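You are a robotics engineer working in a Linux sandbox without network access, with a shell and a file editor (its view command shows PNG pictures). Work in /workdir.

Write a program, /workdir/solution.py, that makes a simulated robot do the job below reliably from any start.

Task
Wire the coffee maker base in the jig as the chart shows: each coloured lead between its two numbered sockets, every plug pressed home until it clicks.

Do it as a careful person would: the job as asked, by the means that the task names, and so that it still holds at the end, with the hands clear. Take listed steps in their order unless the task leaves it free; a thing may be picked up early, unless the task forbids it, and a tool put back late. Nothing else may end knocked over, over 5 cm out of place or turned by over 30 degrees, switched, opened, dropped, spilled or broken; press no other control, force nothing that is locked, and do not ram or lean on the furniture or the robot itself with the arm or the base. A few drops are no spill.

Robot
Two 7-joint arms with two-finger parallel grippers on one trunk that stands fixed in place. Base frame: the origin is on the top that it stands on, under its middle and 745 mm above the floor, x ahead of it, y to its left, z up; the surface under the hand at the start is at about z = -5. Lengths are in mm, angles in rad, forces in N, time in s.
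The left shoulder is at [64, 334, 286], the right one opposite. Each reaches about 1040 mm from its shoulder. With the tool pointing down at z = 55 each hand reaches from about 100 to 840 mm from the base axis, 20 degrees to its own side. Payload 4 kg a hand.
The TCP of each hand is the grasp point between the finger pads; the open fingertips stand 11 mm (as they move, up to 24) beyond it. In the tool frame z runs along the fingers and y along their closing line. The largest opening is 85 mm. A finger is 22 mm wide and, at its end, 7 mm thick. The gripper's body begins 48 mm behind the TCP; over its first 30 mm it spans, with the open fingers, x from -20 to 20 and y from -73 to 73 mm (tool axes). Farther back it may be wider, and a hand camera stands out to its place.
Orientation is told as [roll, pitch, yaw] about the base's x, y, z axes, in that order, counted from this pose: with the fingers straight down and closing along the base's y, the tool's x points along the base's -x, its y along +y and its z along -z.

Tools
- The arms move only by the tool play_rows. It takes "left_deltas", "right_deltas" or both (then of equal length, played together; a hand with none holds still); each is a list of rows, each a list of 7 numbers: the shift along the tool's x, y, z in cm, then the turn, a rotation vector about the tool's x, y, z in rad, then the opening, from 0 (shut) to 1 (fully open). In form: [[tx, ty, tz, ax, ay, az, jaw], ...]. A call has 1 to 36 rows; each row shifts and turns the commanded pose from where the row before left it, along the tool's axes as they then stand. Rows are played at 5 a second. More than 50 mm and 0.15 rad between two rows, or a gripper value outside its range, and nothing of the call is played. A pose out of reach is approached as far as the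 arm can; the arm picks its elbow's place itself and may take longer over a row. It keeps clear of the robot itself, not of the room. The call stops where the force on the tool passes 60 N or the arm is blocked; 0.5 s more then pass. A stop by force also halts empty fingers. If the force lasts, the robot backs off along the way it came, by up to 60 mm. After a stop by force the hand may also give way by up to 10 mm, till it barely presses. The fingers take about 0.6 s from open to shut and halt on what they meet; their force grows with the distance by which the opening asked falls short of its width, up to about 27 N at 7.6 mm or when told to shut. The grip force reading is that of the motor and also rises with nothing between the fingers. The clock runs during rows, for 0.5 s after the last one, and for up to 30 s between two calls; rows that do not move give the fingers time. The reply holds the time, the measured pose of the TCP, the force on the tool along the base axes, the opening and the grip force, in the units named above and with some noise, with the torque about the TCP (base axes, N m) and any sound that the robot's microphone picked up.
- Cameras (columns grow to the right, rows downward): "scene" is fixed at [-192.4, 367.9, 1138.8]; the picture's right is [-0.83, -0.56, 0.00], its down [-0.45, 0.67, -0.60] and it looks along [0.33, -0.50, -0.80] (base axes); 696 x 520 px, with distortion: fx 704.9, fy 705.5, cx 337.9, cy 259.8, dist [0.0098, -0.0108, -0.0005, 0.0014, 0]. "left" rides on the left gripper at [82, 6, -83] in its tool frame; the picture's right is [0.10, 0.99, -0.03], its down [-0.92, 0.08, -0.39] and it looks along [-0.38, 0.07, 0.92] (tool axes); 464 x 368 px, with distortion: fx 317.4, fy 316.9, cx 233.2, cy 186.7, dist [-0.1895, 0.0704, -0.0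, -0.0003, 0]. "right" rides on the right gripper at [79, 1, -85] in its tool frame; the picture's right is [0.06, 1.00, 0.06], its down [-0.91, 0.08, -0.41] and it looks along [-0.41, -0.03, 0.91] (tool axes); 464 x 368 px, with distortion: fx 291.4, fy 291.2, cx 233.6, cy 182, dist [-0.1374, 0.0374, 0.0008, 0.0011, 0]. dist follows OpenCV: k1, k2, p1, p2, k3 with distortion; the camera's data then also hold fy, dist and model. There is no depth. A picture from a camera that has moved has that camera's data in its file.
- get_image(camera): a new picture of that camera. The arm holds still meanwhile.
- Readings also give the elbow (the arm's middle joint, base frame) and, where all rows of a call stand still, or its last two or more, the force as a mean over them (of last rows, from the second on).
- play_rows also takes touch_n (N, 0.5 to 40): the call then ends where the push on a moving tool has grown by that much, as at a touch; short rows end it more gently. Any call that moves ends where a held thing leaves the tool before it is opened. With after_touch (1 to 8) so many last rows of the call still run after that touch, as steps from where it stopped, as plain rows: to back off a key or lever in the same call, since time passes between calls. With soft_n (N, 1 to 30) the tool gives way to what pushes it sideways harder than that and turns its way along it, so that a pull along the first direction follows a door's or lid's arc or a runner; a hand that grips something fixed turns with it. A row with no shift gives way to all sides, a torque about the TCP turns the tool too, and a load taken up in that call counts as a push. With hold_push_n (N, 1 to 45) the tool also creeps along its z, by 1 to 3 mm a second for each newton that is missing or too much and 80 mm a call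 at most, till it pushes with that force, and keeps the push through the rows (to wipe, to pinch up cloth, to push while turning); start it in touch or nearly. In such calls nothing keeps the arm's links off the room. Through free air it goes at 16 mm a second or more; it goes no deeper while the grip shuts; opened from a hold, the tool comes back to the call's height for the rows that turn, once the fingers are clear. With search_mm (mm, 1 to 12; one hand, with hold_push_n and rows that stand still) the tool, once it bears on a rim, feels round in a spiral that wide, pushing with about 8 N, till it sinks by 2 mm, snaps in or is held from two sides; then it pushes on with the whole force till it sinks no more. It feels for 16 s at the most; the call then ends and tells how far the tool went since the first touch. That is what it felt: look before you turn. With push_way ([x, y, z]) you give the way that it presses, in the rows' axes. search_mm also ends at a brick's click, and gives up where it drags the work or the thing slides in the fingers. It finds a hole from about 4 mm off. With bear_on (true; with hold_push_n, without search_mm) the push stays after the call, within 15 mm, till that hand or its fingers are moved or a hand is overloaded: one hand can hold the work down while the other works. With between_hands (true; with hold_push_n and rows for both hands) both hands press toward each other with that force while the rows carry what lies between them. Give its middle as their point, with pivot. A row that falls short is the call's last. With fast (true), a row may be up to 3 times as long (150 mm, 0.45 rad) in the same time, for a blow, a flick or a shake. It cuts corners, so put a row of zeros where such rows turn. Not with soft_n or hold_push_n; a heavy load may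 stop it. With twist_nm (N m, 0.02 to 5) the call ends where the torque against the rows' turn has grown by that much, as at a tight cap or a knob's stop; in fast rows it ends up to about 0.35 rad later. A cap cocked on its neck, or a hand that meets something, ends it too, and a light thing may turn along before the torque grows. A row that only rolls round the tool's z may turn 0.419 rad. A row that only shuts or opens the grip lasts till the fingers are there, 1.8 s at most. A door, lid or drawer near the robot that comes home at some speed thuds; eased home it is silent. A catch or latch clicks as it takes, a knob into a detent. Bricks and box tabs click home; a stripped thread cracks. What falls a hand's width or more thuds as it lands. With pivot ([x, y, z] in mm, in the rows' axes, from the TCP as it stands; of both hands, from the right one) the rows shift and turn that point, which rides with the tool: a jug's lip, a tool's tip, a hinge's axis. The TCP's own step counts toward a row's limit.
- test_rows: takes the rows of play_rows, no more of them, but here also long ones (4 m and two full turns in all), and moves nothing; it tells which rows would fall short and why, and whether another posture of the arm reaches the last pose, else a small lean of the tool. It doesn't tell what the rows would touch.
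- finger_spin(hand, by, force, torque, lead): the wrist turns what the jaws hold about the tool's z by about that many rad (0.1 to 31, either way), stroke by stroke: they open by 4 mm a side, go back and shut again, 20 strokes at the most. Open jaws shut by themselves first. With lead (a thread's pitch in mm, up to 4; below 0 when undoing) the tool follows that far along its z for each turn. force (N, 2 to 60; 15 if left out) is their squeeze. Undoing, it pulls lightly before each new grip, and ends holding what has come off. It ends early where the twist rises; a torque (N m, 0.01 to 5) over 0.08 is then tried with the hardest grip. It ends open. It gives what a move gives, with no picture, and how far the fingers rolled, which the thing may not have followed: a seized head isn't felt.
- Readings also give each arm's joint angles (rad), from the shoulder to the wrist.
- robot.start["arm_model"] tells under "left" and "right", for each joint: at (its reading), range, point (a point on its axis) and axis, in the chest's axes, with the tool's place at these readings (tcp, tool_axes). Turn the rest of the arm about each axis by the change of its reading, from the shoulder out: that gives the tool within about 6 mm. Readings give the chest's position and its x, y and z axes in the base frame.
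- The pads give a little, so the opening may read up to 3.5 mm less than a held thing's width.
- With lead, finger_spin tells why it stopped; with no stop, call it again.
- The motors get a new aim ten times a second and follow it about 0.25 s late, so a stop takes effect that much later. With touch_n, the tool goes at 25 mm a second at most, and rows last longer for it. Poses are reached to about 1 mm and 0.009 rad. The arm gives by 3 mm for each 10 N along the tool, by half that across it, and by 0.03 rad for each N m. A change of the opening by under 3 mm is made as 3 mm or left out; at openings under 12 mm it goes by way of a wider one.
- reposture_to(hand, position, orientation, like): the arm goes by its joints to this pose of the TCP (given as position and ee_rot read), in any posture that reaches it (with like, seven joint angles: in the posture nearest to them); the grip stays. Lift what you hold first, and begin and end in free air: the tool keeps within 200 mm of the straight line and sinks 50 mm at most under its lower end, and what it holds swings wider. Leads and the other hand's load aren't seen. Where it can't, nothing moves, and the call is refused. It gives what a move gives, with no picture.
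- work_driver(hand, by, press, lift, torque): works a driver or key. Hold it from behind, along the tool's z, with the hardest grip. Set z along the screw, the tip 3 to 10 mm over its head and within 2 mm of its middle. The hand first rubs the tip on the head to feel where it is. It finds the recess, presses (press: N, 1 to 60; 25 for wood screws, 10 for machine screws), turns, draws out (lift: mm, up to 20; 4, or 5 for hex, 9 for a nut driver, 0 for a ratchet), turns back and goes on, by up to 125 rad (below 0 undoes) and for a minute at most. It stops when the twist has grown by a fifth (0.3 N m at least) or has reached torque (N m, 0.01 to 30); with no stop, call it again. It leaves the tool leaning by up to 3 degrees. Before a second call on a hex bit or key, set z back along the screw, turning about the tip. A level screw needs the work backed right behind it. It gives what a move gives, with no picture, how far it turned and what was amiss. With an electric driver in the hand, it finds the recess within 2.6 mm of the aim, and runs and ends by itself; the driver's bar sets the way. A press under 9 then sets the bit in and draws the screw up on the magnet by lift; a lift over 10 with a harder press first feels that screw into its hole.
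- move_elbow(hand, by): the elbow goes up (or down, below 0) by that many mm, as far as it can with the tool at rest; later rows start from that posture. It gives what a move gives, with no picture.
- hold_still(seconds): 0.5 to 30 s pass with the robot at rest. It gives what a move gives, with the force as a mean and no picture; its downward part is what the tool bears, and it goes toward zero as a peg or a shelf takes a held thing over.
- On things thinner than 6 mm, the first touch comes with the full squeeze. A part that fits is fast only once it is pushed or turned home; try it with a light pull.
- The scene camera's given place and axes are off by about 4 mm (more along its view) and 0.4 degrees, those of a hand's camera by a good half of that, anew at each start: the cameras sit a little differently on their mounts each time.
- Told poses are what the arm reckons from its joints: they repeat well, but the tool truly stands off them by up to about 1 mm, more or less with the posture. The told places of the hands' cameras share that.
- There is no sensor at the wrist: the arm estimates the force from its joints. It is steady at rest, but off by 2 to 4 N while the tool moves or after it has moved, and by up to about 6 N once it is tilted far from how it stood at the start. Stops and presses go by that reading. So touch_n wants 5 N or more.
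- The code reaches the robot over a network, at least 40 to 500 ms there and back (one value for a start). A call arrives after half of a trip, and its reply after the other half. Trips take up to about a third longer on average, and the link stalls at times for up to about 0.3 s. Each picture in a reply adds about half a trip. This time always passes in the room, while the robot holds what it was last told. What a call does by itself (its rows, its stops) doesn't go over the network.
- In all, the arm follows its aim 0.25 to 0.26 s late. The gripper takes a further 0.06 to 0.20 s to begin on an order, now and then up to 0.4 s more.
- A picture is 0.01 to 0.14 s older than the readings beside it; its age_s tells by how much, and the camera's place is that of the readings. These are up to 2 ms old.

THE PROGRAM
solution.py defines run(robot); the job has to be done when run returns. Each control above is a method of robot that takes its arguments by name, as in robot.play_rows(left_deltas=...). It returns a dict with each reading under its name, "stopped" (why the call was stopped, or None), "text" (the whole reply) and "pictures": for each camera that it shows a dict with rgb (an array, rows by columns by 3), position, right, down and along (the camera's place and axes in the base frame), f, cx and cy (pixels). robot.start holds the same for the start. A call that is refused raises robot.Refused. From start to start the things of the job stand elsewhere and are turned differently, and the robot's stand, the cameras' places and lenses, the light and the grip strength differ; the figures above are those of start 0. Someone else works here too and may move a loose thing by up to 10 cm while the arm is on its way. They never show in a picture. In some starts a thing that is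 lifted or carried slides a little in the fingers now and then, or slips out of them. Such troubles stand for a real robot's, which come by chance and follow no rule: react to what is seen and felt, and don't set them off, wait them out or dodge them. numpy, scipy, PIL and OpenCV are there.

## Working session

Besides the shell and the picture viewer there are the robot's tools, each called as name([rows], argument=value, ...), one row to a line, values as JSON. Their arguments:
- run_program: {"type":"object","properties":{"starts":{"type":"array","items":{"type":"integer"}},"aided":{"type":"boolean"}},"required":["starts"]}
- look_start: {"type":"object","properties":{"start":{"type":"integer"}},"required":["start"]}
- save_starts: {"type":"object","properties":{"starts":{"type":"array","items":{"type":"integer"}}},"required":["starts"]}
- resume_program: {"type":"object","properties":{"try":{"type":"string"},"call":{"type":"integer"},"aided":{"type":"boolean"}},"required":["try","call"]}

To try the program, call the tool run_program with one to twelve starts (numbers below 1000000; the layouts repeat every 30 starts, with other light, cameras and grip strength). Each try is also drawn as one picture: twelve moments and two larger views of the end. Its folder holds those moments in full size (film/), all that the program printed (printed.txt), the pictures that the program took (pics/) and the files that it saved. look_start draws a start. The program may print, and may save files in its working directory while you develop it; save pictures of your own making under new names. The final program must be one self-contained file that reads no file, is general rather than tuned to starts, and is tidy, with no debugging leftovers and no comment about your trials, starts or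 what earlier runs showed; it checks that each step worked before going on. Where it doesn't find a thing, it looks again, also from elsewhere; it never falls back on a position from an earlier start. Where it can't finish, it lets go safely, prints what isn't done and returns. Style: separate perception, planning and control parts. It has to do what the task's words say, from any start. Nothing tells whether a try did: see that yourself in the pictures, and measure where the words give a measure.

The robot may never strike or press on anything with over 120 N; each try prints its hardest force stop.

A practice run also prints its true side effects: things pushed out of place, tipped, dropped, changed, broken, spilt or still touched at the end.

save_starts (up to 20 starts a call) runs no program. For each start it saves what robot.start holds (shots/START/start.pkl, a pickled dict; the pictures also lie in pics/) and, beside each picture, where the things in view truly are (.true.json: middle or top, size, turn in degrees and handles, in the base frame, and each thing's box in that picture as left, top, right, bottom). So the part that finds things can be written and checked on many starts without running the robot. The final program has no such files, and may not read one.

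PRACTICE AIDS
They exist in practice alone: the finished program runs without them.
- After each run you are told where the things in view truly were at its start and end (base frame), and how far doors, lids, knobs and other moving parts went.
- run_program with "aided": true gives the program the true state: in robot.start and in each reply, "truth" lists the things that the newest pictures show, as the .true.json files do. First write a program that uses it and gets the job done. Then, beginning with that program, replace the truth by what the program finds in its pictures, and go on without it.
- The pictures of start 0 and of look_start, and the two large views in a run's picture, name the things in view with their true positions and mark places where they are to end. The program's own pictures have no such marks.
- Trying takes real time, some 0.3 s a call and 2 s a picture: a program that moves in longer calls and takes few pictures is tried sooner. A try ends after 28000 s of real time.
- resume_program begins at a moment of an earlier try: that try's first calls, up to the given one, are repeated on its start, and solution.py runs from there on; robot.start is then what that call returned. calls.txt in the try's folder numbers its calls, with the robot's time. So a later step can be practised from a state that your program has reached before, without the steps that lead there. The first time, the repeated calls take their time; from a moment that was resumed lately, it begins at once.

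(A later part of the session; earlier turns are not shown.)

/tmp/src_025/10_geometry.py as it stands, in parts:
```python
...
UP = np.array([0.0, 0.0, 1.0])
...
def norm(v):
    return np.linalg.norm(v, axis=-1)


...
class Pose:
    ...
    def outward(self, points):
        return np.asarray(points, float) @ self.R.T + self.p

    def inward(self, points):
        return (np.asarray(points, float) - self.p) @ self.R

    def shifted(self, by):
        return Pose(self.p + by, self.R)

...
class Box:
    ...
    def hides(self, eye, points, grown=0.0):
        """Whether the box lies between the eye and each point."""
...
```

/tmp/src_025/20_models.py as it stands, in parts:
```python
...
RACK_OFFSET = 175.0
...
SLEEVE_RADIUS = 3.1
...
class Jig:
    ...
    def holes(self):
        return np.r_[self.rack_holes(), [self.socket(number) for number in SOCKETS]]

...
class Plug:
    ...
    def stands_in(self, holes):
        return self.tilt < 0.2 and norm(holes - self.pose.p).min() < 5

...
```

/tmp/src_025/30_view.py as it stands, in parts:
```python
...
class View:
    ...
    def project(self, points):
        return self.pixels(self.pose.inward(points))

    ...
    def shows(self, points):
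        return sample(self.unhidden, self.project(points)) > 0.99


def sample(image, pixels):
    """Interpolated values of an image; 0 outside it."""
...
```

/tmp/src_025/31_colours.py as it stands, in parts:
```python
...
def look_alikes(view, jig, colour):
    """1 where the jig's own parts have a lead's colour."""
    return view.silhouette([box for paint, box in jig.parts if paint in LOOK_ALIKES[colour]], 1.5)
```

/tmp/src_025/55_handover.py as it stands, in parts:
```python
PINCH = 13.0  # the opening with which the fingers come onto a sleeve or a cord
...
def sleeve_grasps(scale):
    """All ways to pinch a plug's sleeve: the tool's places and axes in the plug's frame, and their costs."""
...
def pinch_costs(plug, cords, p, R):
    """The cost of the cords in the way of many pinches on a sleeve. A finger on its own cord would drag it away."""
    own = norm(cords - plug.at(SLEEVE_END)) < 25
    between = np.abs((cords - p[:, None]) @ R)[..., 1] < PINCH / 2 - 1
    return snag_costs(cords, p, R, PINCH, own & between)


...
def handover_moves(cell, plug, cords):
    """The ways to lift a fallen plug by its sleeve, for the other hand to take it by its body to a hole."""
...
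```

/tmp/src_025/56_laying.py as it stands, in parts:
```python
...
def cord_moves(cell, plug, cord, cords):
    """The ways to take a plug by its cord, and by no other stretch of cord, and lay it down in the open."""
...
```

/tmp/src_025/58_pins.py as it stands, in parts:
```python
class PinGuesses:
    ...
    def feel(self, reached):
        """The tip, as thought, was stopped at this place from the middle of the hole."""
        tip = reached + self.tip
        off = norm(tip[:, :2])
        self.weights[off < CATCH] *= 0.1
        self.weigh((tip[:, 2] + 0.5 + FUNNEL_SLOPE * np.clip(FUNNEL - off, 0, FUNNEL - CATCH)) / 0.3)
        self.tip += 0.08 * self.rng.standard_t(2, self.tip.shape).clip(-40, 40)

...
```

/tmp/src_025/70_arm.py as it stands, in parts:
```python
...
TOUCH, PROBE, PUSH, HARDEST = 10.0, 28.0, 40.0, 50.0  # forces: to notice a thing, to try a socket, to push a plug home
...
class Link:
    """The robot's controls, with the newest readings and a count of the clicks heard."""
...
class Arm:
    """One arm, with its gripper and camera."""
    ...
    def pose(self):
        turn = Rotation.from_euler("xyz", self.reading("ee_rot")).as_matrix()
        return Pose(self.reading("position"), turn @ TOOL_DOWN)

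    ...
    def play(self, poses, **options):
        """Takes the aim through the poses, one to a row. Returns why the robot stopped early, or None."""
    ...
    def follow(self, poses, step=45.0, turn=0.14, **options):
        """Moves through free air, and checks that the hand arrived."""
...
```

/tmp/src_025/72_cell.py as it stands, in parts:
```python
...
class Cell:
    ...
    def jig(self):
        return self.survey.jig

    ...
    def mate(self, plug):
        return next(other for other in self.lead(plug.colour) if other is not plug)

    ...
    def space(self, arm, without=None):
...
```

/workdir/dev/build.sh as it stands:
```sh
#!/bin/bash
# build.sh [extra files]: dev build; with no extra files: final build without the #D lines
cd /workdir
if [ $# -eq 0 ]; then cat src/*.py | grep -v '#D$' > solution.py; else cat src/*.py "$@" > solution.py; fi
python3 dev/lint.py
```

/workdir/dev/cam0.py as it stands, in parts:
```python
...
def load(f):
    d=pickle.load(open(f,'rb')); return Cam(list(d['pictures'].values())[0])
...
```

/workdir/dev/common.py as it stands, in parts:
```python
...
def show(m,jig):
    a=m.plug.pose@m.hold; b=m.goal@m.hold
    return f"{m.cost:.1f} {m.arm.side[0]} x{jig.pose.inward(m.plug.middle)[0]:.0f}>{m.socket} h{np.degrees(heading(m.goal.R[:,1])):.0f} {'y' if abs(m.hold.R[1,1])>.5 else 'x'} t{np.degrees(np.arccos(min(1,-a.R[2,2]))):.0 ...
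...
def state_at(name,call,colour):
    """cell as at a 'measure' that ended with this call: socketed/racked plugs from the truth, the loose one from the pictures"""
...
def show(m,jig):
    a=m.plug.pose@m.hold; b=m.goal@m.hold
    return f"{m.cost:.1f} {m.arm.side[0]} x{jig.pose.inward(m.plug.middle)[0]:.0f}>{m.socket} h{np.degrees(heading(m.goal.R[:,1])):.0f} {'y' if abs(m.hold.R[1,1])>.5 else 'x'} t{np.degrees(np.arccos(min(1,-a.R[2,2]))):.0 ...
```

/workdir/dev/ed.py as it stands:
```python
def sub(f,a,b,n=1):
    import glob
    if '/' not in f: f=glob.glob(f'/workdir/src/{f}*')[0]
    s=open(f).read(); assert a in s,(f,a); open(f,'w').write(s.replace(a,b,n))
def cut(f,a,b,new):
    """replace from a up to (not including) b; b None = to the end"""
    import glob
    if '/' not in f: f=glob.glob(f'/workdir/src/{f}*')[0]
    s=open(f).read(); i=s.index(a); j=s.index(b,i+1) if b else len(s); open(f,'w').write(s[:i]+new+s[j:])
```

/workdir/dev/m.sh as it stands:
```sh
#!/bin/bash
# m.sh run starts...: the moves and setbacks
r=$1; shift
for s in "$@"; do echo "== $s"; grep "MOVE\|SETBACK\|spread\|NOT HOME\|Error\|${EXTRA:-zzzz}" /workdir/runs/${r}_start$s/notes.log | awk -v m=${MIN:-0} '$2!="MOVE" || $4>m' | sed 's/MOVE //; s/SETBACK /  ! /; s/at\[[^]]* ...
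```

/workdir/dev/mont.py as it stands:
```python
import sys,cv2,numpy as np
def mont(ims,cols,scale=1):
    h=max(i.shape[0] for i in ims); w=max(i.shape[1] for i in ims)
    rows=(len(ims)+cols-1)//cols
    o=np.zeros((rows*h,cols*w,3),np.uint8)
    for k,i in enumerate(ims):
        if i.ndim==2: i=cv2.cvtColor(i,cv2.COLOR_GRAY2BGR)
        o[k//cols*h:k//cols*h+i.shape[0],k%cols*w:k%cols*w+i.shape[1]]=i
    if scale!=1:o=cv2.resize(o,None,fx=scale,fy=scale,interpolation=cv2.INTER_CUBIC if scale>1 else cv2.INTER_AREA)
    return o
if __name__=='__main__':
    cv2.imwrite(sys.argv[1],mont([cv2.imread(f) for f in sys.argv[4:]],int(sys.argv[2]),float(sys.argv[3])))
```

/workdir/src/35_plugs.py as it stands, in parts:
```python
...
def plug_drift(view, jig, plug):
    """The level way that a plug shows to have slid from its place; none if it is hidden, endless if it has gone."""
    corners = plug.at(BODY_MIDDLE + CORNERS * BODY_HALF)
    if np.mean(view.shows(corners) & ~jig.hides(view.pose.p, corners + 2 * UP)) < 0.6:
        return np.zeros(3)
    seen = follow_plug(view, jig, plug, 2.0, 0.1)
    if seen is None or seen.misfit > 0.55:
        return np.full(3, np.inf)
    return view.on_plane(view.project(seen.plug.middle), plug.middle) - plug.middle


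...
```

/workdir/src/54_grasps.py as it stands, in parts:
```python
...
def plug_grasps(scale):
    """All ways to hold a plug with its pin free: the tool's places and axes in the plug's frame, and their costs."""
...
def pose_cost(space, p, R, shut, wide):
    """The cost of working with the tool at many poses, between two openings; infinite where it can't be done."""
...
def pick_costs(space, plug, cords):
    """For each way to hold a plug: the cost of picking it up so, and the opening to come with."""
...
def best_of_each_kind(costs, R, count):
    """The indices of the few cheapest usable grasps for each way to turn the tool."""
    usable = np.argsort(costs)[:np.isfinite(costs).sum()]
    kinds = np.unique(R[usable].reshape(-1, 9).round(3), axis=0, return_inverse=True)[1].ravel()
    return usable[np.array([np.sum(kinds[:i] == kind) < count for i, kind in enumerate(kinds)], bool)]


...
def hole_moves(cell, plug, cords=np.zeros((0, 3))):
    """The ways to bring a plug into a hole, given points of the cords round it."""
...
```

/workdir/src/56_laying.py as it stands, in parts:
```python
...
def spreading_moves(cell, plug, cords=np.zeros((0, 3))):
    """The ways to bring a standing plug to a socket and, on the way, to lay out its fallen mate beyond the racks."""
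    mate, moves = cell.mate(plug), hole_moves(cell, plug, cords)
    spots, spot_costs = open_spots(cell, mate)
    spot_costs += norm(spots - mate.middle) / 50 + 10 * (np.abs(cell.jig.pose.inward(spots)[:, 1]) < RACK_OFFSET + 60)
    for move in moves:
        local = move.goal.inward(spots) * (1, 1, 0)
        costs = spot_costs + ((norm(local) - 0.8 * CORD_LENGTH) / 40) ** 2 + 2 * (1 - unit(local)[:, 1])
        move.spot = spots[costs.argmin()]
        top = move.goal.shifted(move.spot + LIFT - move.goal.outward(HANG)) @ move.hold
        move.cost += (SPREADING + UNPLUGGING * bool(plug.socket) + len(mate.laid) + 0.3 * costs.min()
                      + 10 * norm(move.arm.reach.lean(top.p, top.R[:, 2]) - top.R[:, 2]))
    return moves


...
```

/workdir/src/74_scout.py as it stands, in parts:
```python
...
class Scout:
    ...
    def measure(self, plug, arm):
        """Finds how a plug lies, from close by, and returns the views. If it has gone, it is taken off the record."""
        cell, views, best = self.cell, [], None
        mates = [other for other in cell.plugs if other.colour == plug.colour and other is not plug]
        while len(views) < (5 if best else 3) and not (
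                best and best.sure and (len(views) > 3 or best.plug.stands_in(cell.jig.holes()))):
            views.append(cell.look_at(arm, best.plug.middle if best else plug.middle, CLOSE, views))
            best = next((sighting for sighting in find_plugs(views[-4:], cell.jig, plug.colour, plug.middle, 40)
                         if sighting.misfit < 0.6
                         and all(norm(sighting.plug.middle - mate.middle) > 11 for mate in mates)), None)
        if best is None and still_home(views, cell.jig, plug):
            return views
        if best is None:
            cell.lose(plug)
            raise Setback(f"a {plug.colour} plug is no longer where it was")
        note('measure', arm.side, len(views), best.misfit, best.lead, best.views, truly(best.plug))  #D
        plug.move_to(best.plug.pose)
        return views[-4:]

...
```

View /workdir/dev/m1.png

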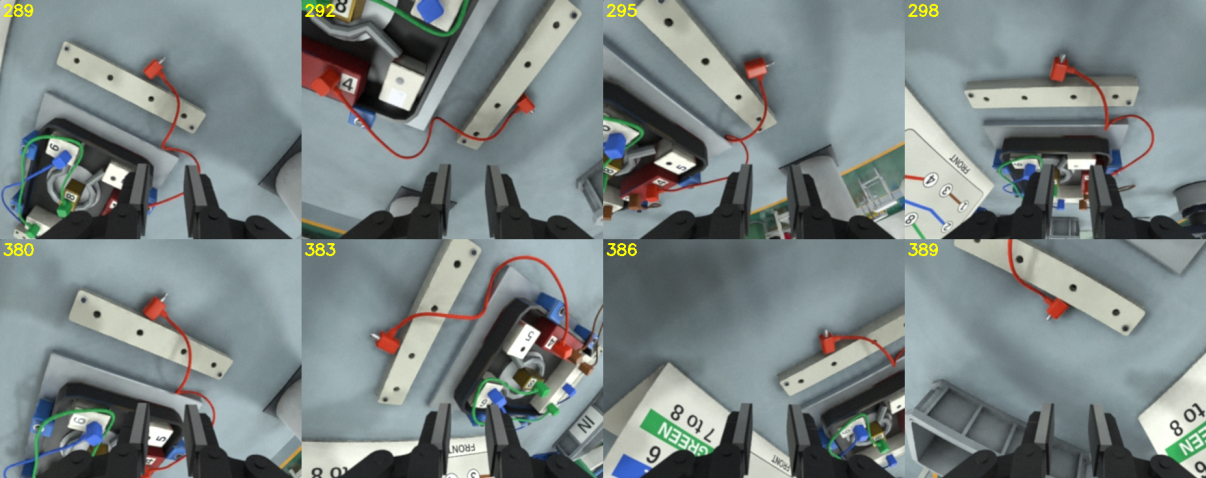

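```bash
cd /workdir && cat > dev/t51.py <<'E'
exec(open('/workdir/dev/common.py').read())
a=sys.argv[1:]
for name,call,c in zip(a[::3],a[1::3],a[2::3]):
    cell,plug,cords,cord=state_at(name,int(call),c)
    print(name,call,'pose',cell.jig.pose.inward(plug.middle),(cell.jig.pose.R.T@plug.pose.R).T.round(1).tolist())
    for nm,M in (('hand',handover_moves(cell,plug,cords)),('hole',hole_moves(cell,plug,cords)),('cord',cord_moves(cell,plug,cord,cords))):
        for m in sorted(M,key=lambda m:m.cost)[:2]: print('  ',nm,show(m,cell.jig))
    hp,hR,w=sleeve_grasps(plug.scale); p,R=plug.pose.outward(hp),plug.pose.R@hR
    for arm in cell.arms:
        pc=pose_cost(cell.space(arm,plug),p,R,2*SLEEVE_RADIUS,PINCH); sn=pinch_costs(plug,cords,p,R); t=w+pc+sn
        print('  pinch',arm.side,np.isfinite(t).sum(),[(round(w[i],1),round(pc[i],1),round(sn[i],1),hR[i][:,1].round(1).tolist()) for i in best_of_each_kind(t,R,1)[:10]])
        pc,_=pick_costs(cell.space(arm,plug),plug,cords); gp,gR,gw=plug_grasps(plug.scale)
        print('  body',[(round(pc[i],1),gR[i][:,2].round(1).tolist()) for i in best_of_each_kind(pc,gR,1)[:5]])
E
OMP_NUM_THREADS=1 python3 dev/t51.py 026_start220 298 red 026_start220 389 red 026_start190 294 red | sed 's/np.float64//g'
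```

```text
026_start220 298 pose [ -12.52 -204.59    6.27] [[0.0, 0.0, -1.0], [-1.0, 0.3, -0.0], [0.3, 1.0, 0.0]]
   cord 22.3 l x-13>0 h180 y t14/14 turn15 s36 to[  42. -182.]
   cord 22.3 l x-13>0 h180 y t14/14 turn15 s36 to[  56. -182.]
  pinch left 0 []
  body []
  pinch right 0 []
  body []
026_start220 389 pose [  21.33 -200.35    6.2 ] [[-0.0, -0.0, -1.0], [-1.0, 0.2, 0.0], [0.2, 1.0, -0.0]]
   cord 21.7 l x21>0 h-161 y t14/14 turn30 s44 to[  45. -182.]
   cord 21.7 l x21>0 h-161 y t14/14 turn30 s44 to[  59. -182.]
  pinch left 0 []
  body []
  pinch right 0 []
  body []
026_start190 294 pose [  62.43 -212.34    6.23] [[-0.5, -0.8, 0.0], [0.0, -0.0, 1.0], [-0.8, 0.5, 0.0]]
   hand 9.1 r x62>0 h9 x t20/47 turn40 at[   6. -184.   83.] then 0.0 l x62>4 h-15 x t90/0 turn-24
   hand 9.2 r x62>0 h9 x t10/48 turn40 at[   6. -184.   83.] then 0.0 l x62>4 h-15 x t90/0 turn-24
   cord 20.1 r x62>0 h-97 x t0/0 turn-75 s3 to[  97. -234.]
   cord 20.1 r x62>0 h-112 x t0/0 turn-90 s3 to[  95. -233.]
  pinch left 147 [((0.9), (1.2), (6.5), [0.9, 0.0, 0.5]), ((0.9), (1.3), (6.5), [0.7, 0.0, 0.7]), ((1.4), (0.2), (7.2), [0.7, 0.0, 0.7]), ((1.7), (0.5), (6.7), [0.0, 0.0, 1.0]), ((1.7), (0.5), (6.7), [-0.0, 0.0, -1.0]), ((1.5), (0.2), (7.2), [0.9, 0.0, 0.5]), ((1.4), (0.3), (7.1), [-1.0, 0.0, -0.0]), ((1.4), (0.3), (7.1), [1.0, 0.0, -0.0]), ((1.5), (0.7), (6.8), [1.0, 0.0, -0.3]), ((1.5), (0.7), (6.8), [-1.0, 0.0, 0.3])]
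  body []
  pinch right 257 [((0.9), (0.1), (0.6), [-0.7, 0.0, -0.7]), ((1.7), (0.0), (0.0), [-0.5, 0.0, -0.9]), ((1.7), (0.1), (0.0), [-0.9, 0.0, -0.5]), ((1.7), (0.3), (0.0), [-0.3, 0.0, -1.0]), ((1.8), (0.3), (0.0), [-0.9, 0.0, -0.5]), ((1.8), (0.4), (0.0), [-0.7, 0.0, -0.7]), ((1.8), (0.4), (0.0), [-0.5, 0.0, -0.9]), ((1.7), (0.1), (0.6), [-0.3, 0.0, -1.0]), ((1.7), (0.8), (0.0), [0.9, 0.0, 0.5]), ((1.8), (0.7), (0.0), [-0.9, 0.0, -0.5])]
  body []
```

```bash
cd /workdir && python3 - <<'E'
exec(open('dev/ed.py').read())
sub('56','''    spot_costs += norm(spots - mate.middle) / 50 + 10 * (np.abs(cell.jig.pose.inward(spots)[:, 1]) < RACK_OFFSET + 60)
''','''    cramped = np.abs(cell.jig.pose.inward(spots)[:, 1]) < RACK_OFFSET + (85 if mate.laid else 60)
    spot_costs += norm(spots - mate.middle) / 50 + 10 * cramped
''')
sub('74','''        while len(views) < (5 if best else 3)''','''        within = 40 if plug.stands_in(cell.jig.holes()) else 70
        while len(views) < (5 if best else 3)''')
sub('74','plug.colour, plug.middle, 40)','plug.colour, plug.middle, within)')
sub('35','''    if np.mean(view.shows(corners) & ~jig.hides(view.pose.p, corners + 2 * UP)) < 0.6:''','''    blurred = sample(look_alikes(view, jig, plug.colour), view.project(corners)) > 0
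    if np.mean(view.shows(corners) & ~jig.hides(view.pose.p, corners + 2 * UP) & ~blurred) < 0.6:''')
E
cat > dev/t52.py <<'E'
import glob,pickle,numpy as np
# final heights and tilts of the plugs in aided runs
rows=[]
for d in sorted(glob.glob('runs/02[1-6]_start*')):
    F=sorted(glob.glob(d+'/v*.pkl'))
    if not F: continue
    T=max((pickle.load(open(f,'rb'))['truth'] or [] for f in F[-3:]),key=len)
    P=[t for t in T if 'plug' in t['name']]
    if len(P)<8: continue
    z=np.array([t['centre'][2] for t in P]); m=np.median(z)
    rows+=[(round(t['centre'][2]-m,1),t['tilt'],d[5:],t['name']) for t in P if abs(t['centre'][2]-m)<6]
rows.sort(reverse=True); print(len(rows)); print(*rows[:10],sep='\n'); print(sorted(rows,key=lambda r:-r[1])[:5])
E
python3 dev/t52.py | sed 's/np.float64//g'; grep -c . runs/026_start194/calls.txt; sed -n 140,146p runs/026_start194/calls.txt | cut -c1-120; grep -h "press 50" runs/02[1-6]*/notes.log | wc -l;  grep -h " in " runs/02[1-6]*/notes.log | wc -l
```

```text
372
((2.0), 3, '026_start194', 'red plug')
((1.0), 4, '026_start194', 'blue plug')
((1.0), 2, '023_start128', 'green plug')
((1.0), 2, '023_start127', 'red plug')
((1.0), 2, '021_start113', 'green plug')
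((1.0), 1, '026_start216', 'blue plug')
((1.0), 1, '024_start121', 'blue plug')
((1.0), 1, '023_start128', 'red plug')
((1.0), 1, '023_start128', 'green plug')
((1.0), 0, '026_start195', 'green plug')
[((1.0), 4, '026_start194', 'blue plug'), ((0.0), 4, '026_start193', 'green plug'), ((2.0), 3, '026_start194', 'red plug'), ((0.0), 3, '026_start220', 'red plug'), ((0.0), 3, '024_start123', 'brown plug')]
377
140 259.4 s play_rows
141 265.3 s play_rows
142 266.3 s play_rows
143 268.0 s play_rows
144 269.6 s play_rows
145 270.9 s play_rows
146 272.3 s test_rows
18
479
```

```bash
cd /workdir && cat > dev/e_jam.py <<'E'
def note(*a): pass
def run(robot):
    import pickle
    link=Link(robot)
    link.readings.setdefault('arm_model',None)
    arm=Arm.__new__(Arm); arm.link,arm.side=link,'left'; arm.aim=arm.pose; arm.opening=0; arm.free_moves=0
    def tell(tag):
        T=link.call('get_image',camera='scene')['truth']
        print(tag,arm.pose.p.round(1),arm.force,link.sounds,[(t['centre'],t['tilt'],t.get('foot_top_z')) for t in T if t['name'] in('red plug','brown plug') and t['centre'][2]>30])
    tell('start'); over=arm.aim
    for dx in ((0,0,0),(-2,-2,0)):
        arm.follow([over.shifted(dx)],step=8)
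        arm.feel(-22*UP,TOUCH)
        arm.play([arm.aim.shifted(-d*UP) for d in (2,4)])
        arm.feel(-25*UP,40,1.0); tell('pressed'); arm.play([arm.pose]); arm.follow([over],step=8); tell('off')
E
dev/build.sh dev/e_jam.py
```

```text
unused local {'a'} note
unused local {'pickle'} run
UNDEFINED {'truly'} line 2078
UNDEFINED {'truly'} line 2177
UNDEFINED {'truly'} line 2196
UNDEFINED {'truly'} line 2253
UNDEFINED {'truly'} line 2301
UNDEFINED {'truly'} line 2311
UNDEFINED {'truly'} line 2324
UNDEFINED {'truly'} line 2380
UNDEFINED {'show'} line 2477
long 2269 134 note('offered', seen and (seen.misfit, seen.views, plug.pose
long 2321 142 note('aim', offset and offset[0], pixel is not None and hole
long 2554 180 print(tag,arm.pose.p.round(1),arm.force,link.sounds,[(t['cen
```

resume_program(try="026_start194", call=143, aided=true)

```text
start 194: the program ran to its end; ended at 300 s after 17 calls; force stops 0; side effects: the hand isn't clear of cw red lead a; picture: runs/027_start194/film.png
truly, at the start (base frame, mm): brown lead middle [250.0, 29.0, 1.0]; brown plug middle [224.0, -50.0, 12.0], turned 176.0 degrees; brown plug middle [266.0, -53.0, 12.0], turned 176.0 degrees; blue lead middle [342.0, 23.0, 1.0]; blue plug middle [316.0, -56.0, 12.0], turned 176.0 degrees; blue plug middle [358.0, -59.0, 12.0], turned 176.0 degrees; red lead middle [218.0, -489.0, 1.0]; red plug middle [202.0, -407.0, 12.0], turned -4.0 degrees; red plug middle [244.0, -410.0, 12.0], turned -4.0 degrees; green lead middle [310.0, -494.0, 1.0]; green plug middle [294.0, -413.0, 12.0], turned -4.0 degrees; green plug middle [336.0, -415.0, 12.0], turned -4.0 degrees; wiring chart middle [515.0, -219.0, 132.0], turned -99.0 degrees; crate middle [271.0, -764.0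, 26.0], turned -29.0 degrees; crate middle [640.0, -755.0, 26.0], turned -92.0 degrees
truly, at the end (base frame, mm): brown lead middle [177.0, -137.0, 17.0]; brown plug middle [229.0, -214.0, 40.0], turned -120.0 degrees; brown plug middle [241.0, -152.0, 40.0], turned -149.0 degrees; blue lead middle [342.0, 23.0, 1.0]; blue plug middle [316.0, -56.0, 12.0], turned 176.0 degrees; blue plug middle [358.0, -59.0, 12.0], turned 176.0 degrees; red lead middle [165.0, -353.0, 13.0]; red plug middle [227.0, -255.0, 41.0], turned -61.0 degrees; red plug middle [241.0, -407.0, 12.0], turned -72.0 degrees; green lead middle [310.0, -494.0, 1.0]; green plug middle [294.0, -413.0, 12.0], turned -4.0 degrees; green plug middle [336.0, -415.0, 12.0], turned -4.0 degrees; wiring chart middle [515.0, -219.0, 132.0], turned -99.0 degrees; crate middle [271.0, -764.0, 26.0], turned -29.0 degrees
start [ 227.3 -254.2   96.1] [-0.8  0.3 -0.2] [] [([229.0, -214.0, 40.0], 0, [26.0, 54.0]), ([241.0, -152.0, 40.0], 0, [26.0, 54.0]), ([227.0, -255.0, 42.0], 5, [27.0, 57.0])]
pressed [ 228.  -255.    80.1] [-6.6 15.4 41.5] [] [([229.0, -214.0, 40.0], 0, [26.0, 54.0]), ([241.0, -152.0, 40.0], 0, [26.0, 54.0]), ([228.0, -256.0, 42.0], 7, [27.0, 57.0])]
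off [ 228.8 -253.8   97.4] [-0.6  0.8  0.2] [] [([229.0, -214.0, 40.0], 0, [26.0, 54.0]), ([241.0, -152.0, 40.0], 0, [26.0, 54.0]), ([227.0, -255.0, 42.0], 5, [27.0, 56.0])]
pressed [ 225.4 -257.4   79.9] [-8.7 16.1 51.2] [] [([229.0, -214.0, 40.0], 0, [26.0, 54.0]), ([241.0, -152.0, 40.0], 0, [26.0, 54.0]), ([227.0, -256.0, 41.0], 7, [27.0, 56.0])]
off [ 228.7 -253.    97.5] [-0.7 -0.5 -1. ] [] [([229.0, -214.0, 40.0], 0, [26.0, 54.0]), ([241.0, -152.0, 40.0], 0, [26.0, 54.0]), ([227.0, -255.0, 41.0], 4, [27.0, 56.0])]
```

```bash
cd /workdir && dev/build.sh dev/hooks.py
```

```text
(no output)
```

run_program(starts=[240,245,220,247,248,249,250,252,257,259,260,264], aided=true)

```text
start 240: the program ran to its end; ended at 681 s after 348 calls; force stops 0; side effects: none; picture: runs/028_start240/film.png
truly, at the start (base frame, mm): brown lead middle [199.0, 24.0, 6.0]; brown plug middle [183.0, -43.0, 17.0], turned -149.0 degrees; brown plug middle [252.0, -59.0, 11.0], turned -57.0 degrees; blue lead middle [328.0, 53.0, 4.0]; blue plug middle [302.0, -28.0, 17.0], turned 178.0 degrees; blue plug middle [348.0, -30.0, 17.0], turned 178.0 degrees; red lead middle [206.0, -464.0, 4.0]; red plug middle [186.0, -382.0, 17.0], turned -2.0 degrees; red plug middle [233.0, -384.0, 17.0], turned -2.0 degrees; green lead middle [309.0, -468.0, 4.0]; green plug middle [288.0, -386.0, 17.0], turned -2.0 degrees; green plug middle [335.0, -388.0, 17.0], turned -2.0 degrees; wiring chart middle [532.0, -148.0, 133.0], turned -93.0 degrees; crate middle [277.0, -756.0, 32.0], turned -17.0 degrees; crate middle [606.0, -712.0, 32.0], turned -91.0 degrees
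truly, at the end (base frame, mm): brown lead middle [150.0, -110.0, 32.0]; brown plug middle [211.0, -185.0, 48.0], turned -135.0 degrees; brown plug middle [220.0, -119.0, 48.0], turned -120.0 degrees; blue lead middle [334.0, -157.0, 43.0]; blue plug middle [272.0, -119.0, 48.0], turned 150.0 degrees; blue plug middle [301.0, -288.0, 48.0], turned 165.0 degrees; red lead middle [191.0, -330.0, 30.0]; red plug middle [210.0, -233.0, 48.0], turned -30.0 degrees; red plug middle [234.0, -293.0, 48.0], turned 15.0 degrees; green lead middle [315.0, -243.0, 45.0]; green plug middle [279.0, -215.0, 48.0], turned 30.0 degrees; green plug middle [320.0, -128.0, 48.0], turned 45.0 degrees; crate middle [362.0, 331.0, 32.0], turned -1.0 degrees; crate middle [277.0, -756.0, 32.0], turned -17.0 degrees; crate middle [665.0, 258.0, 55.0], turned -90.0 degrees
All leads are wired.

start 245: the program ran to its end; ended at 622 s after 336 calls; force stops 0; side effects: none; picture: runs/028_start245/film.png
truly, at the start (base frame, mm): brown lead middle [218.0, 92.0, 7.0]; brown plug middle [197.0, 11.0, 18.0], turned -179.0 degrees; brown plug middle [240.0, 12.0, 18.0], turned -179.0 degrees; blue lead middle [313.0, 93.0, 7.0]; blue plug middle [293.0, 12.0, 18.0], turned -179.0 degrees; blue plug middle [336.0, 13.0, 18.0], turned -179.0 degrees; red lead middle [223.0, -427.0, 7.0]; red plug middle [200.0, -346.0, 18.0], turned 1.0 degrees; red plug middle [244.0, -346.0, 18.0], turned 1.0 degrees; green lead middle [347.0, -400.0, 11.0]; green plug middle [296.0, -346.0, 18.0], turned 1.0 degrees; green plug middle [350.0, -305.0, 7.0], turned 116.0 degrees; wiring chart middle [506.0, -108.0, 137.0], turned -93.0 degrees; crate middle [322.0, -699.0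, 31.0], turned 23.0 degrees; crate middle [643.0, -627.0, 31.0], turned -88.0 degrees
truly, at the end (base frame, mm): brown lead middle [160.0, -74.0, 23.0]; brown plug middle [214.0, -151.0, 47.0], turned -121.0 degrees; brown plug middle [222.0, -87.0, 47.0], turned -150.0 degrees; blue lead middle [335.0, -117.0, 40.0]; blue plug middle [268.0, -86.0, 47.0], turned 165.0 degrees; blue plug middle [305.0, -243.0, 47.0], turned 150.0 degrees; red lead middle [179.0, -281.0, 30.0]; red plug middle [215.0, -194.0, 47.0], turned -45.0 degrees; red plug middle [239.0, -250.0, 47.0], turned -15.0 degrees; green lead middle [315.0, -207.0, 45.0]; green plug middle [280.0, -175.0, 47.0], turned 30.0 degrees; green plug middle [311.0, -93.0, 47.0], turned 0.0 degrees; crate middle [322.0, -699.0, 31.0], turned 23.0 degrees
All leads are wired.

start 220: the program ran to its end; ended at 673 s after 343 calls; force stops 0; side effects: none; picture: runs/028_start220/film.png
truly, at the start (base frame, mm): brown lead middle [273.0, 118.0, 6.0]; brown plug middle [256.0, 36.0, 18.0], turned -178.0 degrees; brown plug middle [298.0, 38.0, 18.0], turned -178.0 degrees; blue lead middle [366.0, 122.0, 6.0]; blue plug middle [349.0, 40.0, 18.0], turned -178.0 degrees; blue plug middle [391.0, 42.0, 18.0], turned -178.0 degrees; red lead middle [318.0, -368.0, 19.0]; red plug middle [270.0, -321.0, 18.0], turned 2.0 degrees; red plug middle [324.0, -284.0, 7.0], turned 135.0 degrees; green lead middle [387.0, -397.0, 6.0]; green plug middle [363.0, -317.0, 18.0], turned 2.0 degrees; green plug middle [405.0, -315.0, 18.0], turned 2.0 degrees; crate middle [393.0, -637.0, 35.0], turned 1.0 degrees; wiring chart middle [589.0, -207.0, 121.0], turned -85.0 degrees
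truly, at the end (base frame, mm): brown lead middle [222.0, -50.0, 23.0]; brown plug middle [278.0, -125.0, 46.0], turned -121.0 degrees; brown plug middle [283.0, -63.0, 46.0], turned -150.0 degrees; blue lead middle [397.0, -89.0, 37.0]; blue plug middle [328.0, -61.0, 46.0], turned 165.0 degrees; blue plug middle [368.0, -212.0, 46.0], turned 150.0 degrees; red lead middle [346.0, -151.0, 54.0]; red plug middle [308.0, -216.0, 46.0], turned 120.0 degrees; red plug middle [284.0, -162.0, 46.0], turned 151.0 degrees; green lead middle [386.0, -172.0, 43.0]; green plug middle [342.0, -147.0, 46.0], turned 29.0 degrees; green plug middle [373.0, -65.0, 46.0], turned 60.0 degrees; crate middle [410.0, 391.0, 35.0], turned 6.0 degrees; crate middle [393.0, -637.0, 35.0], turned 1.0 degrees; crate middle [689.0, 349.0, 56.0], turned -93.0 degrees
All leads are wired.

start 247: the program ran to its end; ended at 649 s after 340 calls; force stops 0; side effects: none; picture: runs/028_start247/film.png
truly, at the start (base frame, mm): brown lead middle [240.0, 73.0, 1.0]; brown plug middle [228.0, -9.0, 12.0], turned -173.0 degrees; brown plug middle [271.0, -4.0, 12.0], turned -173.0 degrees; blue lead middle [334.0, 84.0, 1.0]; blue plug middle [322.0, 1.0, 12.0], turned -173.0 degrees; blue plug middle [365.0, 6.0, 12.0], turned -173.0 degrees; red lead middle [300.0, -442.0, 1.0]; red plug middle [269.0, -365.0, 12.0], turned 7.0 degrees; red plug middle [312.0, -360.0, 12.0], turned 7.0 degrees; green lead middle [422.0, -383.0, -1.0]; green plug middle [363.0, -354.0, 12.0], turned 7.0 degrees; green plug middle [395.0, -313.0, 0.0], turned 145.0 degrees; wiring chart middle [530.0, -80.0, 119.0], turned -92.0 degrees; crate middle [450.0, -660.0, 30.0], turned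 13.0 degrees
truly, at the end (base frame, mm): brown lead middle [196.0, -103.0, 20.0]; brown plug middle [263.0, -169.0, 41.0], turned -120.0 degrees; brown plug middle [263.0, -106.0, 41.0], turned -135.0 degrees; blue lead middle [373.0, -121.0, 33.0]; blue plug middle [308.0, -99.0, 41.0], turned 180.0 degrees; blue plug middle [360.0, -250.0, 42.0], turned 165.0 degrees; red lead middle [260.0, -302.0, 19.0]; red plug middle [268.0, -212.0, 41.0], turned -30.0 degrees; red plug middle [299.0, -264.0, 41.0], turned 30.0 degrees; green lead middle [339.0, -131.0, 70.0]; green plug middle [329.0, -186.0, 42.0], turned 31.0 degrees; green plug middle [351.0, -102.0, 41.0], turned 0.0 degrees; crate middle [341.0, 389.0, 30.0], turned 17.0 degrees; crate middle [648.0, 352.0, 52.0], turned -82.0 degrees; crate middle [450.0, -660.0, 30.0], turned 13.0 degrees
All leads are wired.

start 248: the program ran to its end; ended at 1856 s after 942 calls; force stops 0; side effects: none; picture: runs/028_start248/film.png
truly, at the start (base frame, mm): brown lead middle [221.0, -4.0, 3.0]; brown plug middle [197.0, -84.0, 15.0], turned 178.0 degrees; brown plug middle [241.0, -85.0, 15.0], turned 178.0 degrees; blue lead middle [316.0, -6.0, 3.0]; blue plug middle [293.0, -87.0, 15.0], turned 178.0 degrees; blue plug middle [336.0, -88.0, 15.0], turned 178.0 degrees; red lead middle [198.0, -475.0, 4.0]; red plug middle [177.0, -405.0, 2.0], turned 147.0 degrees; red plug middle [231.0, -443.0, 15.0], turned -2.0 degrees; green lead middle [303.0, -526.0, 3.0]; green plug middle [283.0, -444.0, 15.0], turned -2.0 degrees; green plug middle [326.0, -446.0, 15.0], turned -2.0 degrees; wiring chart middle [620.0, -237.0, 137.0], turned -98.0 degrees; crate middle [647.0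, 216.0, 53.0], turned -100.0 degrees
truly, at the end (base frame, mm): brown lead middle [156.0, -169.0, 20.0]; brown plug middle [208.0, -247.0, 44.0], turned -120.0 degrees; brown plug middle [218.0, -183.0, 44.0], turned -150.0 degrees; blue lead middle [326.0, -215.0, 36.0]; blue plug middle [265.0, -184.0, 44.0], turned 165.0 degrees; blue plug middle [294.0, -341.0, 44.0], turned 165.0 degrees; red lead middle [215.0, -335.0, 57.0]; red plug middle [233.0, -346.0, 44.0], turned 45.0 degrees; red plug middle [214.0, -290.0, 44.0], turned 60.0 degrees; green lead middle [313.0, -302.0, 41.0]; green plug middle [273.0, -273.0, 44.0], turned 30.0 degrees; green plug middle [310.0, -191.0, 44.0], turned 44.0 degrees; crate middle [278.0, -762.0, 30.0], turned -4.0 degrees; crate middle [647.0, 216.0, 53.0], turned -100.0 degrees
All leads are wired.

start 249: the program ran to its end; ended at 597 s after 346 calls; force stops 0; side effects: none; picture: runs/028_start249/film.png
truly, at the start (base frame, mm): brown lead middle [238.0, 74.0, 1.0]; brown plug middle [211.0, -5.0, 13.0], turned 176.0 degrees; brown plug middle [253.0, -8.0, 13.0], turned 176.0 degrees; blue lead middle [331.0, 67.0, 1.0]; blue plug middle [305.0, -12.0, 13.0], turned 176.0 degrees; blue plug middle [348.0, -15.0, 13.0], turned 176.0 degrees; red lead middle [193.0, -407.0, 3.0]; red plug middle [231.0, -318.0, 11.0], turned -30.0 degrees; red plug middle [229.0, -365.0, 13.0], turned 2.0 degrees; green lead middle [296.0, -451.0, 1.0]; green plug middle [280.0, -369.0, 13.0], turned -4.0 degrees; green plug middle [322.0, -372.0, 13.0], turned -4.0 degrees; crate middle [612.0, -658.0, 25.0], turned -98.0 degrees; wiring chart middle [618.0, -220.0, 126.0], turned -84.0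 degrees; crate middle [306.0, -773.0, 25.0], turned -2.0 degrees
truly, at the end (base frame, mm): brown lead middle [164.0, -91.0, 18.0]; brown plug middle [215.0, -169.0, 41.0], turned -120.0 degrees; brown plug middle [227.0, -106.0, 41.0], turned -150.0 degrees; blue lead middle [335.0, -143.0, 33.0]; blue plug middle [273.0, -109.0, 41.0], turned 165.0 degrees; blue plug middle [296.0, -265.0, 41.0], turned 150.0 degrees; red lead middle [178.0, -302.0, 27.0]; red plug middle [213.0, -211.0, 41.0], turned -45.0 degrees; red plug middle [232.0, -268.0, 41.0], turned -15.0 degrees; green lead middle [317.0, -228.0, 39.0]; green plug middle [278.0, -197.0, 41.0], turned 30.0 degrees; green plug middle [317.0, -118.0, 42.0], turned 45.0 degrees; crate middle [384.0, 333.0, 25.0], turned 0.0 degrees; crate middle [306.0, -773.0, 25.0], turned -2.0 degrees; crate middle [687.0, 311.0, 53.0], turned -92.0 degrees
All leads are wired.

start 250: the program ran to its end; ended at 797 s after 400 calls; force stops 0; side effects: none; picture: runs/028_start250/film.png
truly, at the start (base frame, mm): brown lead middle [273.0, 118.0, 6.0]; brown plug middle [256.0, 36.0, 18.0], turned -178.0 degrees; brown plug middle [298.0, 38.0, 18.0], turned -178.0 degrees; blue lead middle [366.0, 121.0, 6.0]; blue plug middle [349.0, 40.0, 18.0], turned -178.0 degrees; blue plug middle [391.0, 42.0, 18.0], turned -178.0 degrees; red lead middle [319.0, -367.0, 19.0]; red plug middle [270.0, -321.0, 18.0], turned 2.0 degrees; red plug middle [327.0, -283.0, 6.0], turned 136.0 degrees; green lead middle [387.0, -397.0, 6.0]; green plug middle [363.0, -317.0, 18.0], turned 2.0 degrees; green plug middle [405.0, -316.0, 18.0], turned 2.0 degrees; wiring chart middle [589.0,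 -207.0, 121.0], turned -85.0 degrees; crate middle [393.0, -637.0, 35.0], turned 1.0 degrees
truly, at the end (base frame, mm): brown lead middle [222.0, -51.0, 22.0]; brown plug middle [278.0, -126.0, 46.0], turned -121.0 degrees; brown plug middle [283.0, -63.0, 46.0], turned -150.0 degrees; blue lead middle [397.0, -89.0, 36.0]; blue plug middle [328.0, -61.0, 46.0], turned 165.0 degrees; blue plug middle [368.0, -212.0, 46.0], turned 150.0 degrees; red lead middle [244.0, -237.0, 40.0]; red plug middle [280.0, -168.0, 46.0], turned -45.0 degrees; red plug middle [303.0, -220.0, 46.0], turned -45.0 degrees; green lead middle [386.0, -172.0, 43.0]; green plug middle [342.0, -147.0, 46.0], turned 30.0 degrees; green plug middle [373.0, -65.0, 46.0], turned 60.0 degrees; crate middle [410.0, 391.0, 35.0], turned 6.0 degrees; crate middle [393.0, -637.0, 35.0], turned 1.0 degrees; crate middle [689.0, 349.0, 56.0], turned -93.0 degrees
All leads are wired.

start 252: the program ran to its end; ended at 637 s after 326 calls; force stops 0; side effects: none; picture: runs/028_start252/film.png
truly, at the start (base frame, mm): brown lead middle [192.0, 109.0, 4.0]; brown plug middle [164.0, 47.0, 13.0], turned -177.0 degrees; brown plug middle [211.0, 18.0, 3.0], turned -78.0 degrees; blue lead middle [283.0, 134.0, 0.0]; blue plug middle [265.0, 52.0, 13.0], turned -177.0 degrees; blue plug middle [311.0, 54.0, 13.0], turned -177.0 degrees; red lead middle [208.0, -390.0, 0.0]; red plug middle [182.0, -311.0, 13.0], turned 3.0 degrees; red plug middle [227.0, -308.0, 13.0], turned 3.0 degrees; green lead middle [309.0, -385.0, 0.0]; green plug middle [282.0, -306.0, 13.0], turned 3.0 degrees; green plug middle [328.0, -303.0, 13.0], turned 3.0 degrees; wiring chart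 middle [543.0, -198.0, 122.0], turned -87.0 degrees; crate middle [625.0, -599.0, 27.0], turned -90.0 degrees; crate middle [282.0, -686.0, 27.0], turned 14.0 degrees
truly, at the end (base frame, mm): brown lead middle [141.0, -19.0, 34.0]; brown plug middle [190.0, -113.0, 43.0], turned -135.0 degrees; brown plug middle [194.0, -46.0, 43.0], turned -150.0 degrees; blue lead middle [312.0, -78.0, 38.0]; blue plug middle [243.0, -43.0, 43.0], turned 165.0 degrees; blue plug middle [287.0, -206.0, 43.0], turned 165.0 degrees; red lead middle [177.0, -256.0, 26.0]; red plug middle [193.0, -160.0, 43.0], turned -30.0 degrees; red plug middle [221.0, -217.0, 43.0], turned 15.0 degrees; green lead middle [298.0, -162.0, 41.0]; green plug middle [259.0, -136.0, 43.0], turned 30.0 degrees; green plug middle [291.0, -47.0, 43.0], turned 45.0 degrees; crate middle [282.0, -686.0, 27.0], turned 14.0 degrees
All leads are wired.

start 257: the program ran to its end; ended at 630 s after 335 calls; force stops 0; side effects: none; picture: runs/028_start257/film.png
truly, at the start (base frame, mm): brown lead middle [234.0, 113.0, 4.0]; brown plug middle [222.0, 30.0, 15.0], turned -173.0 degrees; brown plug middle [266.0, 35.0, 15.0], turned -173.0 degrees; blue lead middle [344.0, 94.0, 24.0]; blue plug middle [319.0, 42.0, 15.0], turned -173.0 degrees; blue plug middle [367.0, 10.0, 4.0], turned -44.0 degrees; red lead middle [295.0, -403.0, 4.0]; red plug middle [264.0, -325.0, 15.0], turned 7.0 degrees; red plug middle [308.0, -320.0, 15.0], turned 7.0 degrees; green lead middle [393.0, -392.0, 4.0]; green plug middle [361.0, -314.0, 15.0], turned 7.0 degrees; green plug middle [405.0, -309.0, 15.0], turned 7.0 degrees; crate middle [439.0, -626.0, 28.0], turned 5.0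 degrees; wiring chart middle [661.0, -142.0, 137.0], turned -71.0 degrees; crate middle [756.0, -561.0, 28.0], turned -81.0 degrees; crate middle [652.0, 368.0, 53.0], turned -84.0 degrees
truly, at the end (base frame, mm): brown lead middle [190.0, -61.0, 25.0]; brown plug middle [257.0, -129.0, 45.0], turned -120.0 degrees; brown plug middle [257.0, -63.0, 45.0], turned -136.0 degrees; blue lead middle [364.0, -81.0, 38.0]; blue plug middle [305.0, -57.0, 45.0], turned 165.0 degrees; blue plug middle [358.0, -212.0, 45.0], turned 166.0 degrees; red lead middle [223.0, -255.0, 27.0]; red plug middle [262.0, -173.0, 45.0], turned -45.0 degrees; red plug middle [292.0, -227.0, 45.0], turned -30.0 degrees; green lead middle [369.0, -168.0, 43.0]; green plug middle [326.0, -147.0, 45.0], turned 30.0 degrees; green plug middle [352.0, -57.0, 45.0], turned 60.0 degrees; crate middle [305.0, 415.0, 28.0], turned 3.0 degrees; crate middle [652.0, 368.0, 53.0], turned -84.0 degrees; crate middle [439.0, -626.0, 28.0], turned 5.0 degrees
All leads are wired.

start 259: the program ran to its end; ended at 623 s after 329 calls; force stops 0; side effects: none; picture: runs/028_start259/film.png
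truly, at the start (base frame, mm): brown lead middle [284.0, 89.0, 3.0]; brown plug middle [255.0, 10.0, 15.0], turned 175.0 degrees; brown plug middle [301.0, 6.0, 15.0], turned 176.0 degrees; blue lead middle [385.0, 81.0, 3.0]; blue plug middle [356.0, 2.0, 15.0], turned 175.0 degrees; blue plug middle [402.0, -2.0, 15.0], turned 176.0 degrees; red lead middle [272.0, -363.0, 11.0]; red plug middle [227.0, -347.0, 15.0], turned -5.0 degrees; red plug middle [273.0, -318.0, 3.0], turned -91.0 degrees; green lead middle [345.0, -438.0, 3.0]; green plug middle [328.0, -355.0, 15.0], turned -5.0 degrees; green plug middle [374.0, -359.0, 15.0], turned -4.0 degrees; crate middle [310.0, -709.0, 29.0], turned 10.0 degrees; crate middle [636.0, -691.0, 29.0], turned -94.0 degrees; wiring chart middle [596.0, -263.0, 116.0], turned -105.0 degrees
truly, at the end (base frame, mm): brown lead middle [209.0, -74.0, 20.0]; brown plug middle [259.0, -153.0, 46.0], turned -120.0 degrees; brown plug middle [273.0, -85.0, 46.0], turned -150.0 degrees; blue lead middle [386.0, -130.0, 39.0]; blue plug middle [323.0, -89.0, 46.0], turned 150.0 degrees; blue plug middle [345.0, -258.0, 46.0], turned 150.0 degrees; red lead middle [254.0, -293.0, 31.0]; red plug middle [256.0, -199.0, 46.0], turned -45.0 degrees; red plug middle [274.0, -259.0, 46.0], turned -46.0 degrees; green lead middle [361.0, -213.0, 44.0]; green plug middle [325.0, -184.0, 46.0], turned 15.0 degrees; green plug middle [369.0, -99.0, 46.0], turned 45.0 degrees; crate middle [310.0, -709.0, 29.0], turned 10.0 degrees; crate middle [443.0, 392.0, 29.0], turned -4.0 degrees; crate middle [732.0, 319.0, 52.0], turned -101.0 degrees
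All leads are wired.

start 260: the program ran to its end; ended at 565 s after 327 calls; force stops 0; side effects: none; picture: runs/028_start260/film.png
truly, at the start (base frame, mm): brown lead middle [236.0, 95.0, 9.0]; brown plug middle [211.0, 14.0, 21.0], turned 178.0 degrees; brown plug middle [257.0, 13.0, 21.0], turned 178.0 degrees; blue lead middle [338.0, 92.0, 9.0]; blue plug middle [313.0, 11.0, 21.0], turned 178.0 degrees; blue plug middle [360.0, 10.0, 21.0], turned 178.0 degrees; red lead middle [222.0, -426.0, 9.0]; red plug middle [201.0, -344.0, 21.0], turned -2.0 degrees; red plug middle [248.0, -345.0, 21.0], turned -2.0 degrees; green lead middle [367.0, -389.0, 5.0]; green plug middle [303.0, -347.0, 21.0], turned -2.0 degrees; green plug middle [360.0, -313.0, 11.0], turned 104.0 degrees; crate middle [313.0, -680.0, 35.0], turned 6.0 degrees; crate middle [645.0, -652.0, 35.0], turned -99.0 degrees; wiring chart middle [596.0, -141.0, 142.0], turned -74.0 degrees
truly, at the end (base frame, mm): brown lead middle [171.0, -69.0, 26.0]; brown plug middle [223.0, -148.0, 52.0], turned -120.0 degrees; brown plug middle [234.0, -79.0, 52.0], turned -150.0 degrees; blue lead middle [347.0, -117.0, 47.0]; blue plug middle [285.0, -81.0, 52.0], turned 150.0 degrees; blue plug middle [315.0, -249.0, 52.0], turned 165.0 degrees; red lead middle [174.0, -271.0, 33.0]; red plug middle [222.0, -193.0, 52.0], turned -60.0 degrees; red plug middle [245.0, -255.0, 52.0], turned -30.0 degrees; green lead middle [327.0, -200.0, 50.0]; green plug middle [292.0, -176.0, 52.0], turned 15.0 degrees; green plug middle [333.0, -88.0, 52.0], turned 60.0 degrees; crate middle [313.0, -680.0, 35.0], turned 6.0 degrees; crate middle [378.0, 384.0, 35.0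], turned -4.0 degrees; crate middle [671.0, 307.0, 55.0], turned -90.0 degrees
All leads are wired.

start 264: the program ran to its end; ended at 748 s after 374 calls; force stops 0; side effects: none; picture: runs/028_start264/film.png
truly, at the start (base frame, mm): brown lead middle [266.0, 45.0, 8.0]; brown plug middle [238.0, -34.0, 19.0], turned 175.0 degrees; brown plug middle [280.0, -37.0, 19.0], turned 175.0 degrees; blue lead middle [370.0, 17.0, 10.0]; blue plug middle [331.0, -42.0, 19.0], turned 175.0 degrees; blue plug middle [390.0, -77.0, 10.0], turned -87.0 degrees; red lead middle [222.0, -472.0, 8.0]; red plug middle [207.0, -390.0, 19.0], turned -5.0 degrees; red plug middle [250.0, -394.0, 19.0], turned -5.0 degrees; green lead middle [315.0, -480.0, 8.0]; green plug middle [301.0, -398.0, 19.0], turned -5.0 degrees; green plug middle [343.0, -401.0, 19.0], turned -5.0 degrees; wiring chart middle [560.0, -219.0, 123.0], turned -100.0 degrees; crate middle [706.0, 228.0, 62.0], turned -96.0 degrees; crate middle [631.0, -740.0, 32.0], turned -85.0 degrees; crate middle [276.0, -731.0, 32.0], turned -27.0 degrees
truly, at the end (base frame, mm): brown lead middle [189.0, -120.0, 24.0]; brown plug middle [239.0, -197.0, 48.0], turned -120.0 degrees; brown plug middle [253.0, -135.0, 48.0], turned -150.0 degrees; blue lead middle [355.0, -172.0, 37.0]; blue plug middle [298.0, -139.0, 48.0], turned 166.0 degrees; blue plug middle [319.0, -294.0, 48.0], turned 151.0 degrees; red lead middle [185.0, -313.0, 27.0]; red plug middle [236.0, -239.0, 48.0], turned -60.0 degrees; red plug middle [254.0, -296.0, 48.0], turned -30.0 degrees; green lead middle [341.0, -258.0, 45.0]; green plug middle [301.0, -226.0, 48.0], turned 30.0 degrees; green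 plug middle [342.0, -149.0, 48.0], turned 45.0 degrees; crate middle [276.0, -731.0, 32.0], turned -27.0 degrees; crate middle [362.0, 323.0, 32.0], turned -1.0 degrees; crate middle [706.0, 228.0, 62.0], turned -96.0 degrees
All leads are wired.
```

```bash
cd /workdir && MIN=6.5 dev/m.sh 028 220 250 264 247; dev/m.sh 028 248 | tail -n +8
```

```text
== 220
#264 red 12.9 l x-25>0 h27 x t22/42 turn0.0  r x-25>4 h60 x t90/0 turn33
== 250
#255 red 12.2 r x-67>4 h-120 x t30/30 turn-34 spot[-0.0 -250.0]
#263 spread True [-0.0 -250.0 6.6]
#306 red 20.3 r x-49>4 h-135 x t0/0 turn-15 spot[-25.0 -275.0]
#314 spread True [-25.0 -275.0 6.6]
#348 red 9.7 r x-35>0 h-149 x t10/57 turn60  l x-35>5 h-135 x t91/0 turn14
== 264
#183 blue 9.2 l x25>2 h75 x t0/0 turn-10 spot[125.0 250.0]
#191 spread True [125.0 250.0 6.6]
#244 blue 9.2 r x116>0 h-164 x t10/57 turn-20  l x116>6 h60 x t89/0 turn-136
#255   ! the fingers missed a blue plug
#268 blue 10.1 r x118>0 h-166 x t1/61 turn-20  l x118>6 h60 x t89/0 turn-134
== 247
#247 green 10.4 r x25>8 h-60 x t0/0 turn24 spot[50.0 -250.0]
#255 spread True [50.0 -250.0 6.7]
#288 green 10.1 r x66>0 h-74 x t28/30 turn20  l x66>7 h-90 x t91/0 turn-16
#264 green 2.1 r x71>7 h-45 x t5/0 turn119
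#303 red 12.1 r x-26>4 h-30 x t20/20 turn60 spot[25.0 -250.0]
#311 spread True [25.0 -250.0 6.8]
#345 red 11.1 r x12>0 h150 x t15/59 turn-40  l x12>5 h-45 x t90/0 turn-195
#471   ! a red plug doesn't go into its hole
#490 red 6.9 l x-35>5 h-45 y t27/30 turn-8
#599   ! a red plug didn't click
#618 red 5.6 r x-30>5 h-45 x t37/30 turn1
#632   ! the right hand didn't arrive (stopped in row 3 (right hand): the force on the tool changed by as
#653 red 6.7 l x-30>5 h-45 y t9/20 turn1
#667   ! the left hand didn't arrive (stopped in row 4 (left hand): the force on the tool changed by as m
#699 red 6.9 l x-30>5 h-45 y t10/20 turn1
#713   ! the left hand didn't arrive (stopped in row 4 (left hand): the force on the tool changed by as m
#734 red 8.4 r x-30>5 h-45 x t27/20 turn1
#748   ! the right hand didn't arrive (stopped in row 3 (right hand): the force on the tool changed by as
#768 red 9.0 l x-30>5 h-45 y t11/20 turn0
#780   ! the left hand didn't arrive (stopped in row 6 (left hand): the arm was blocked; the commanded po
#799 red 6.6 l x-32>5 h-45 y t8/10 turn-2
#813   ! the left hand didn't arrive (stopped in row 4 (left hand): the force on the tool changed by as m
#847 red 7.6 r x-32>5 h-60 x t24/30 turn-17
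#861   ! the right hand didn't arrive (stopped in row 3 (right hand): the force on the tool changed by as
#882 red 8.5 l x-32>5 h-45 y t7/10 turn-1
```

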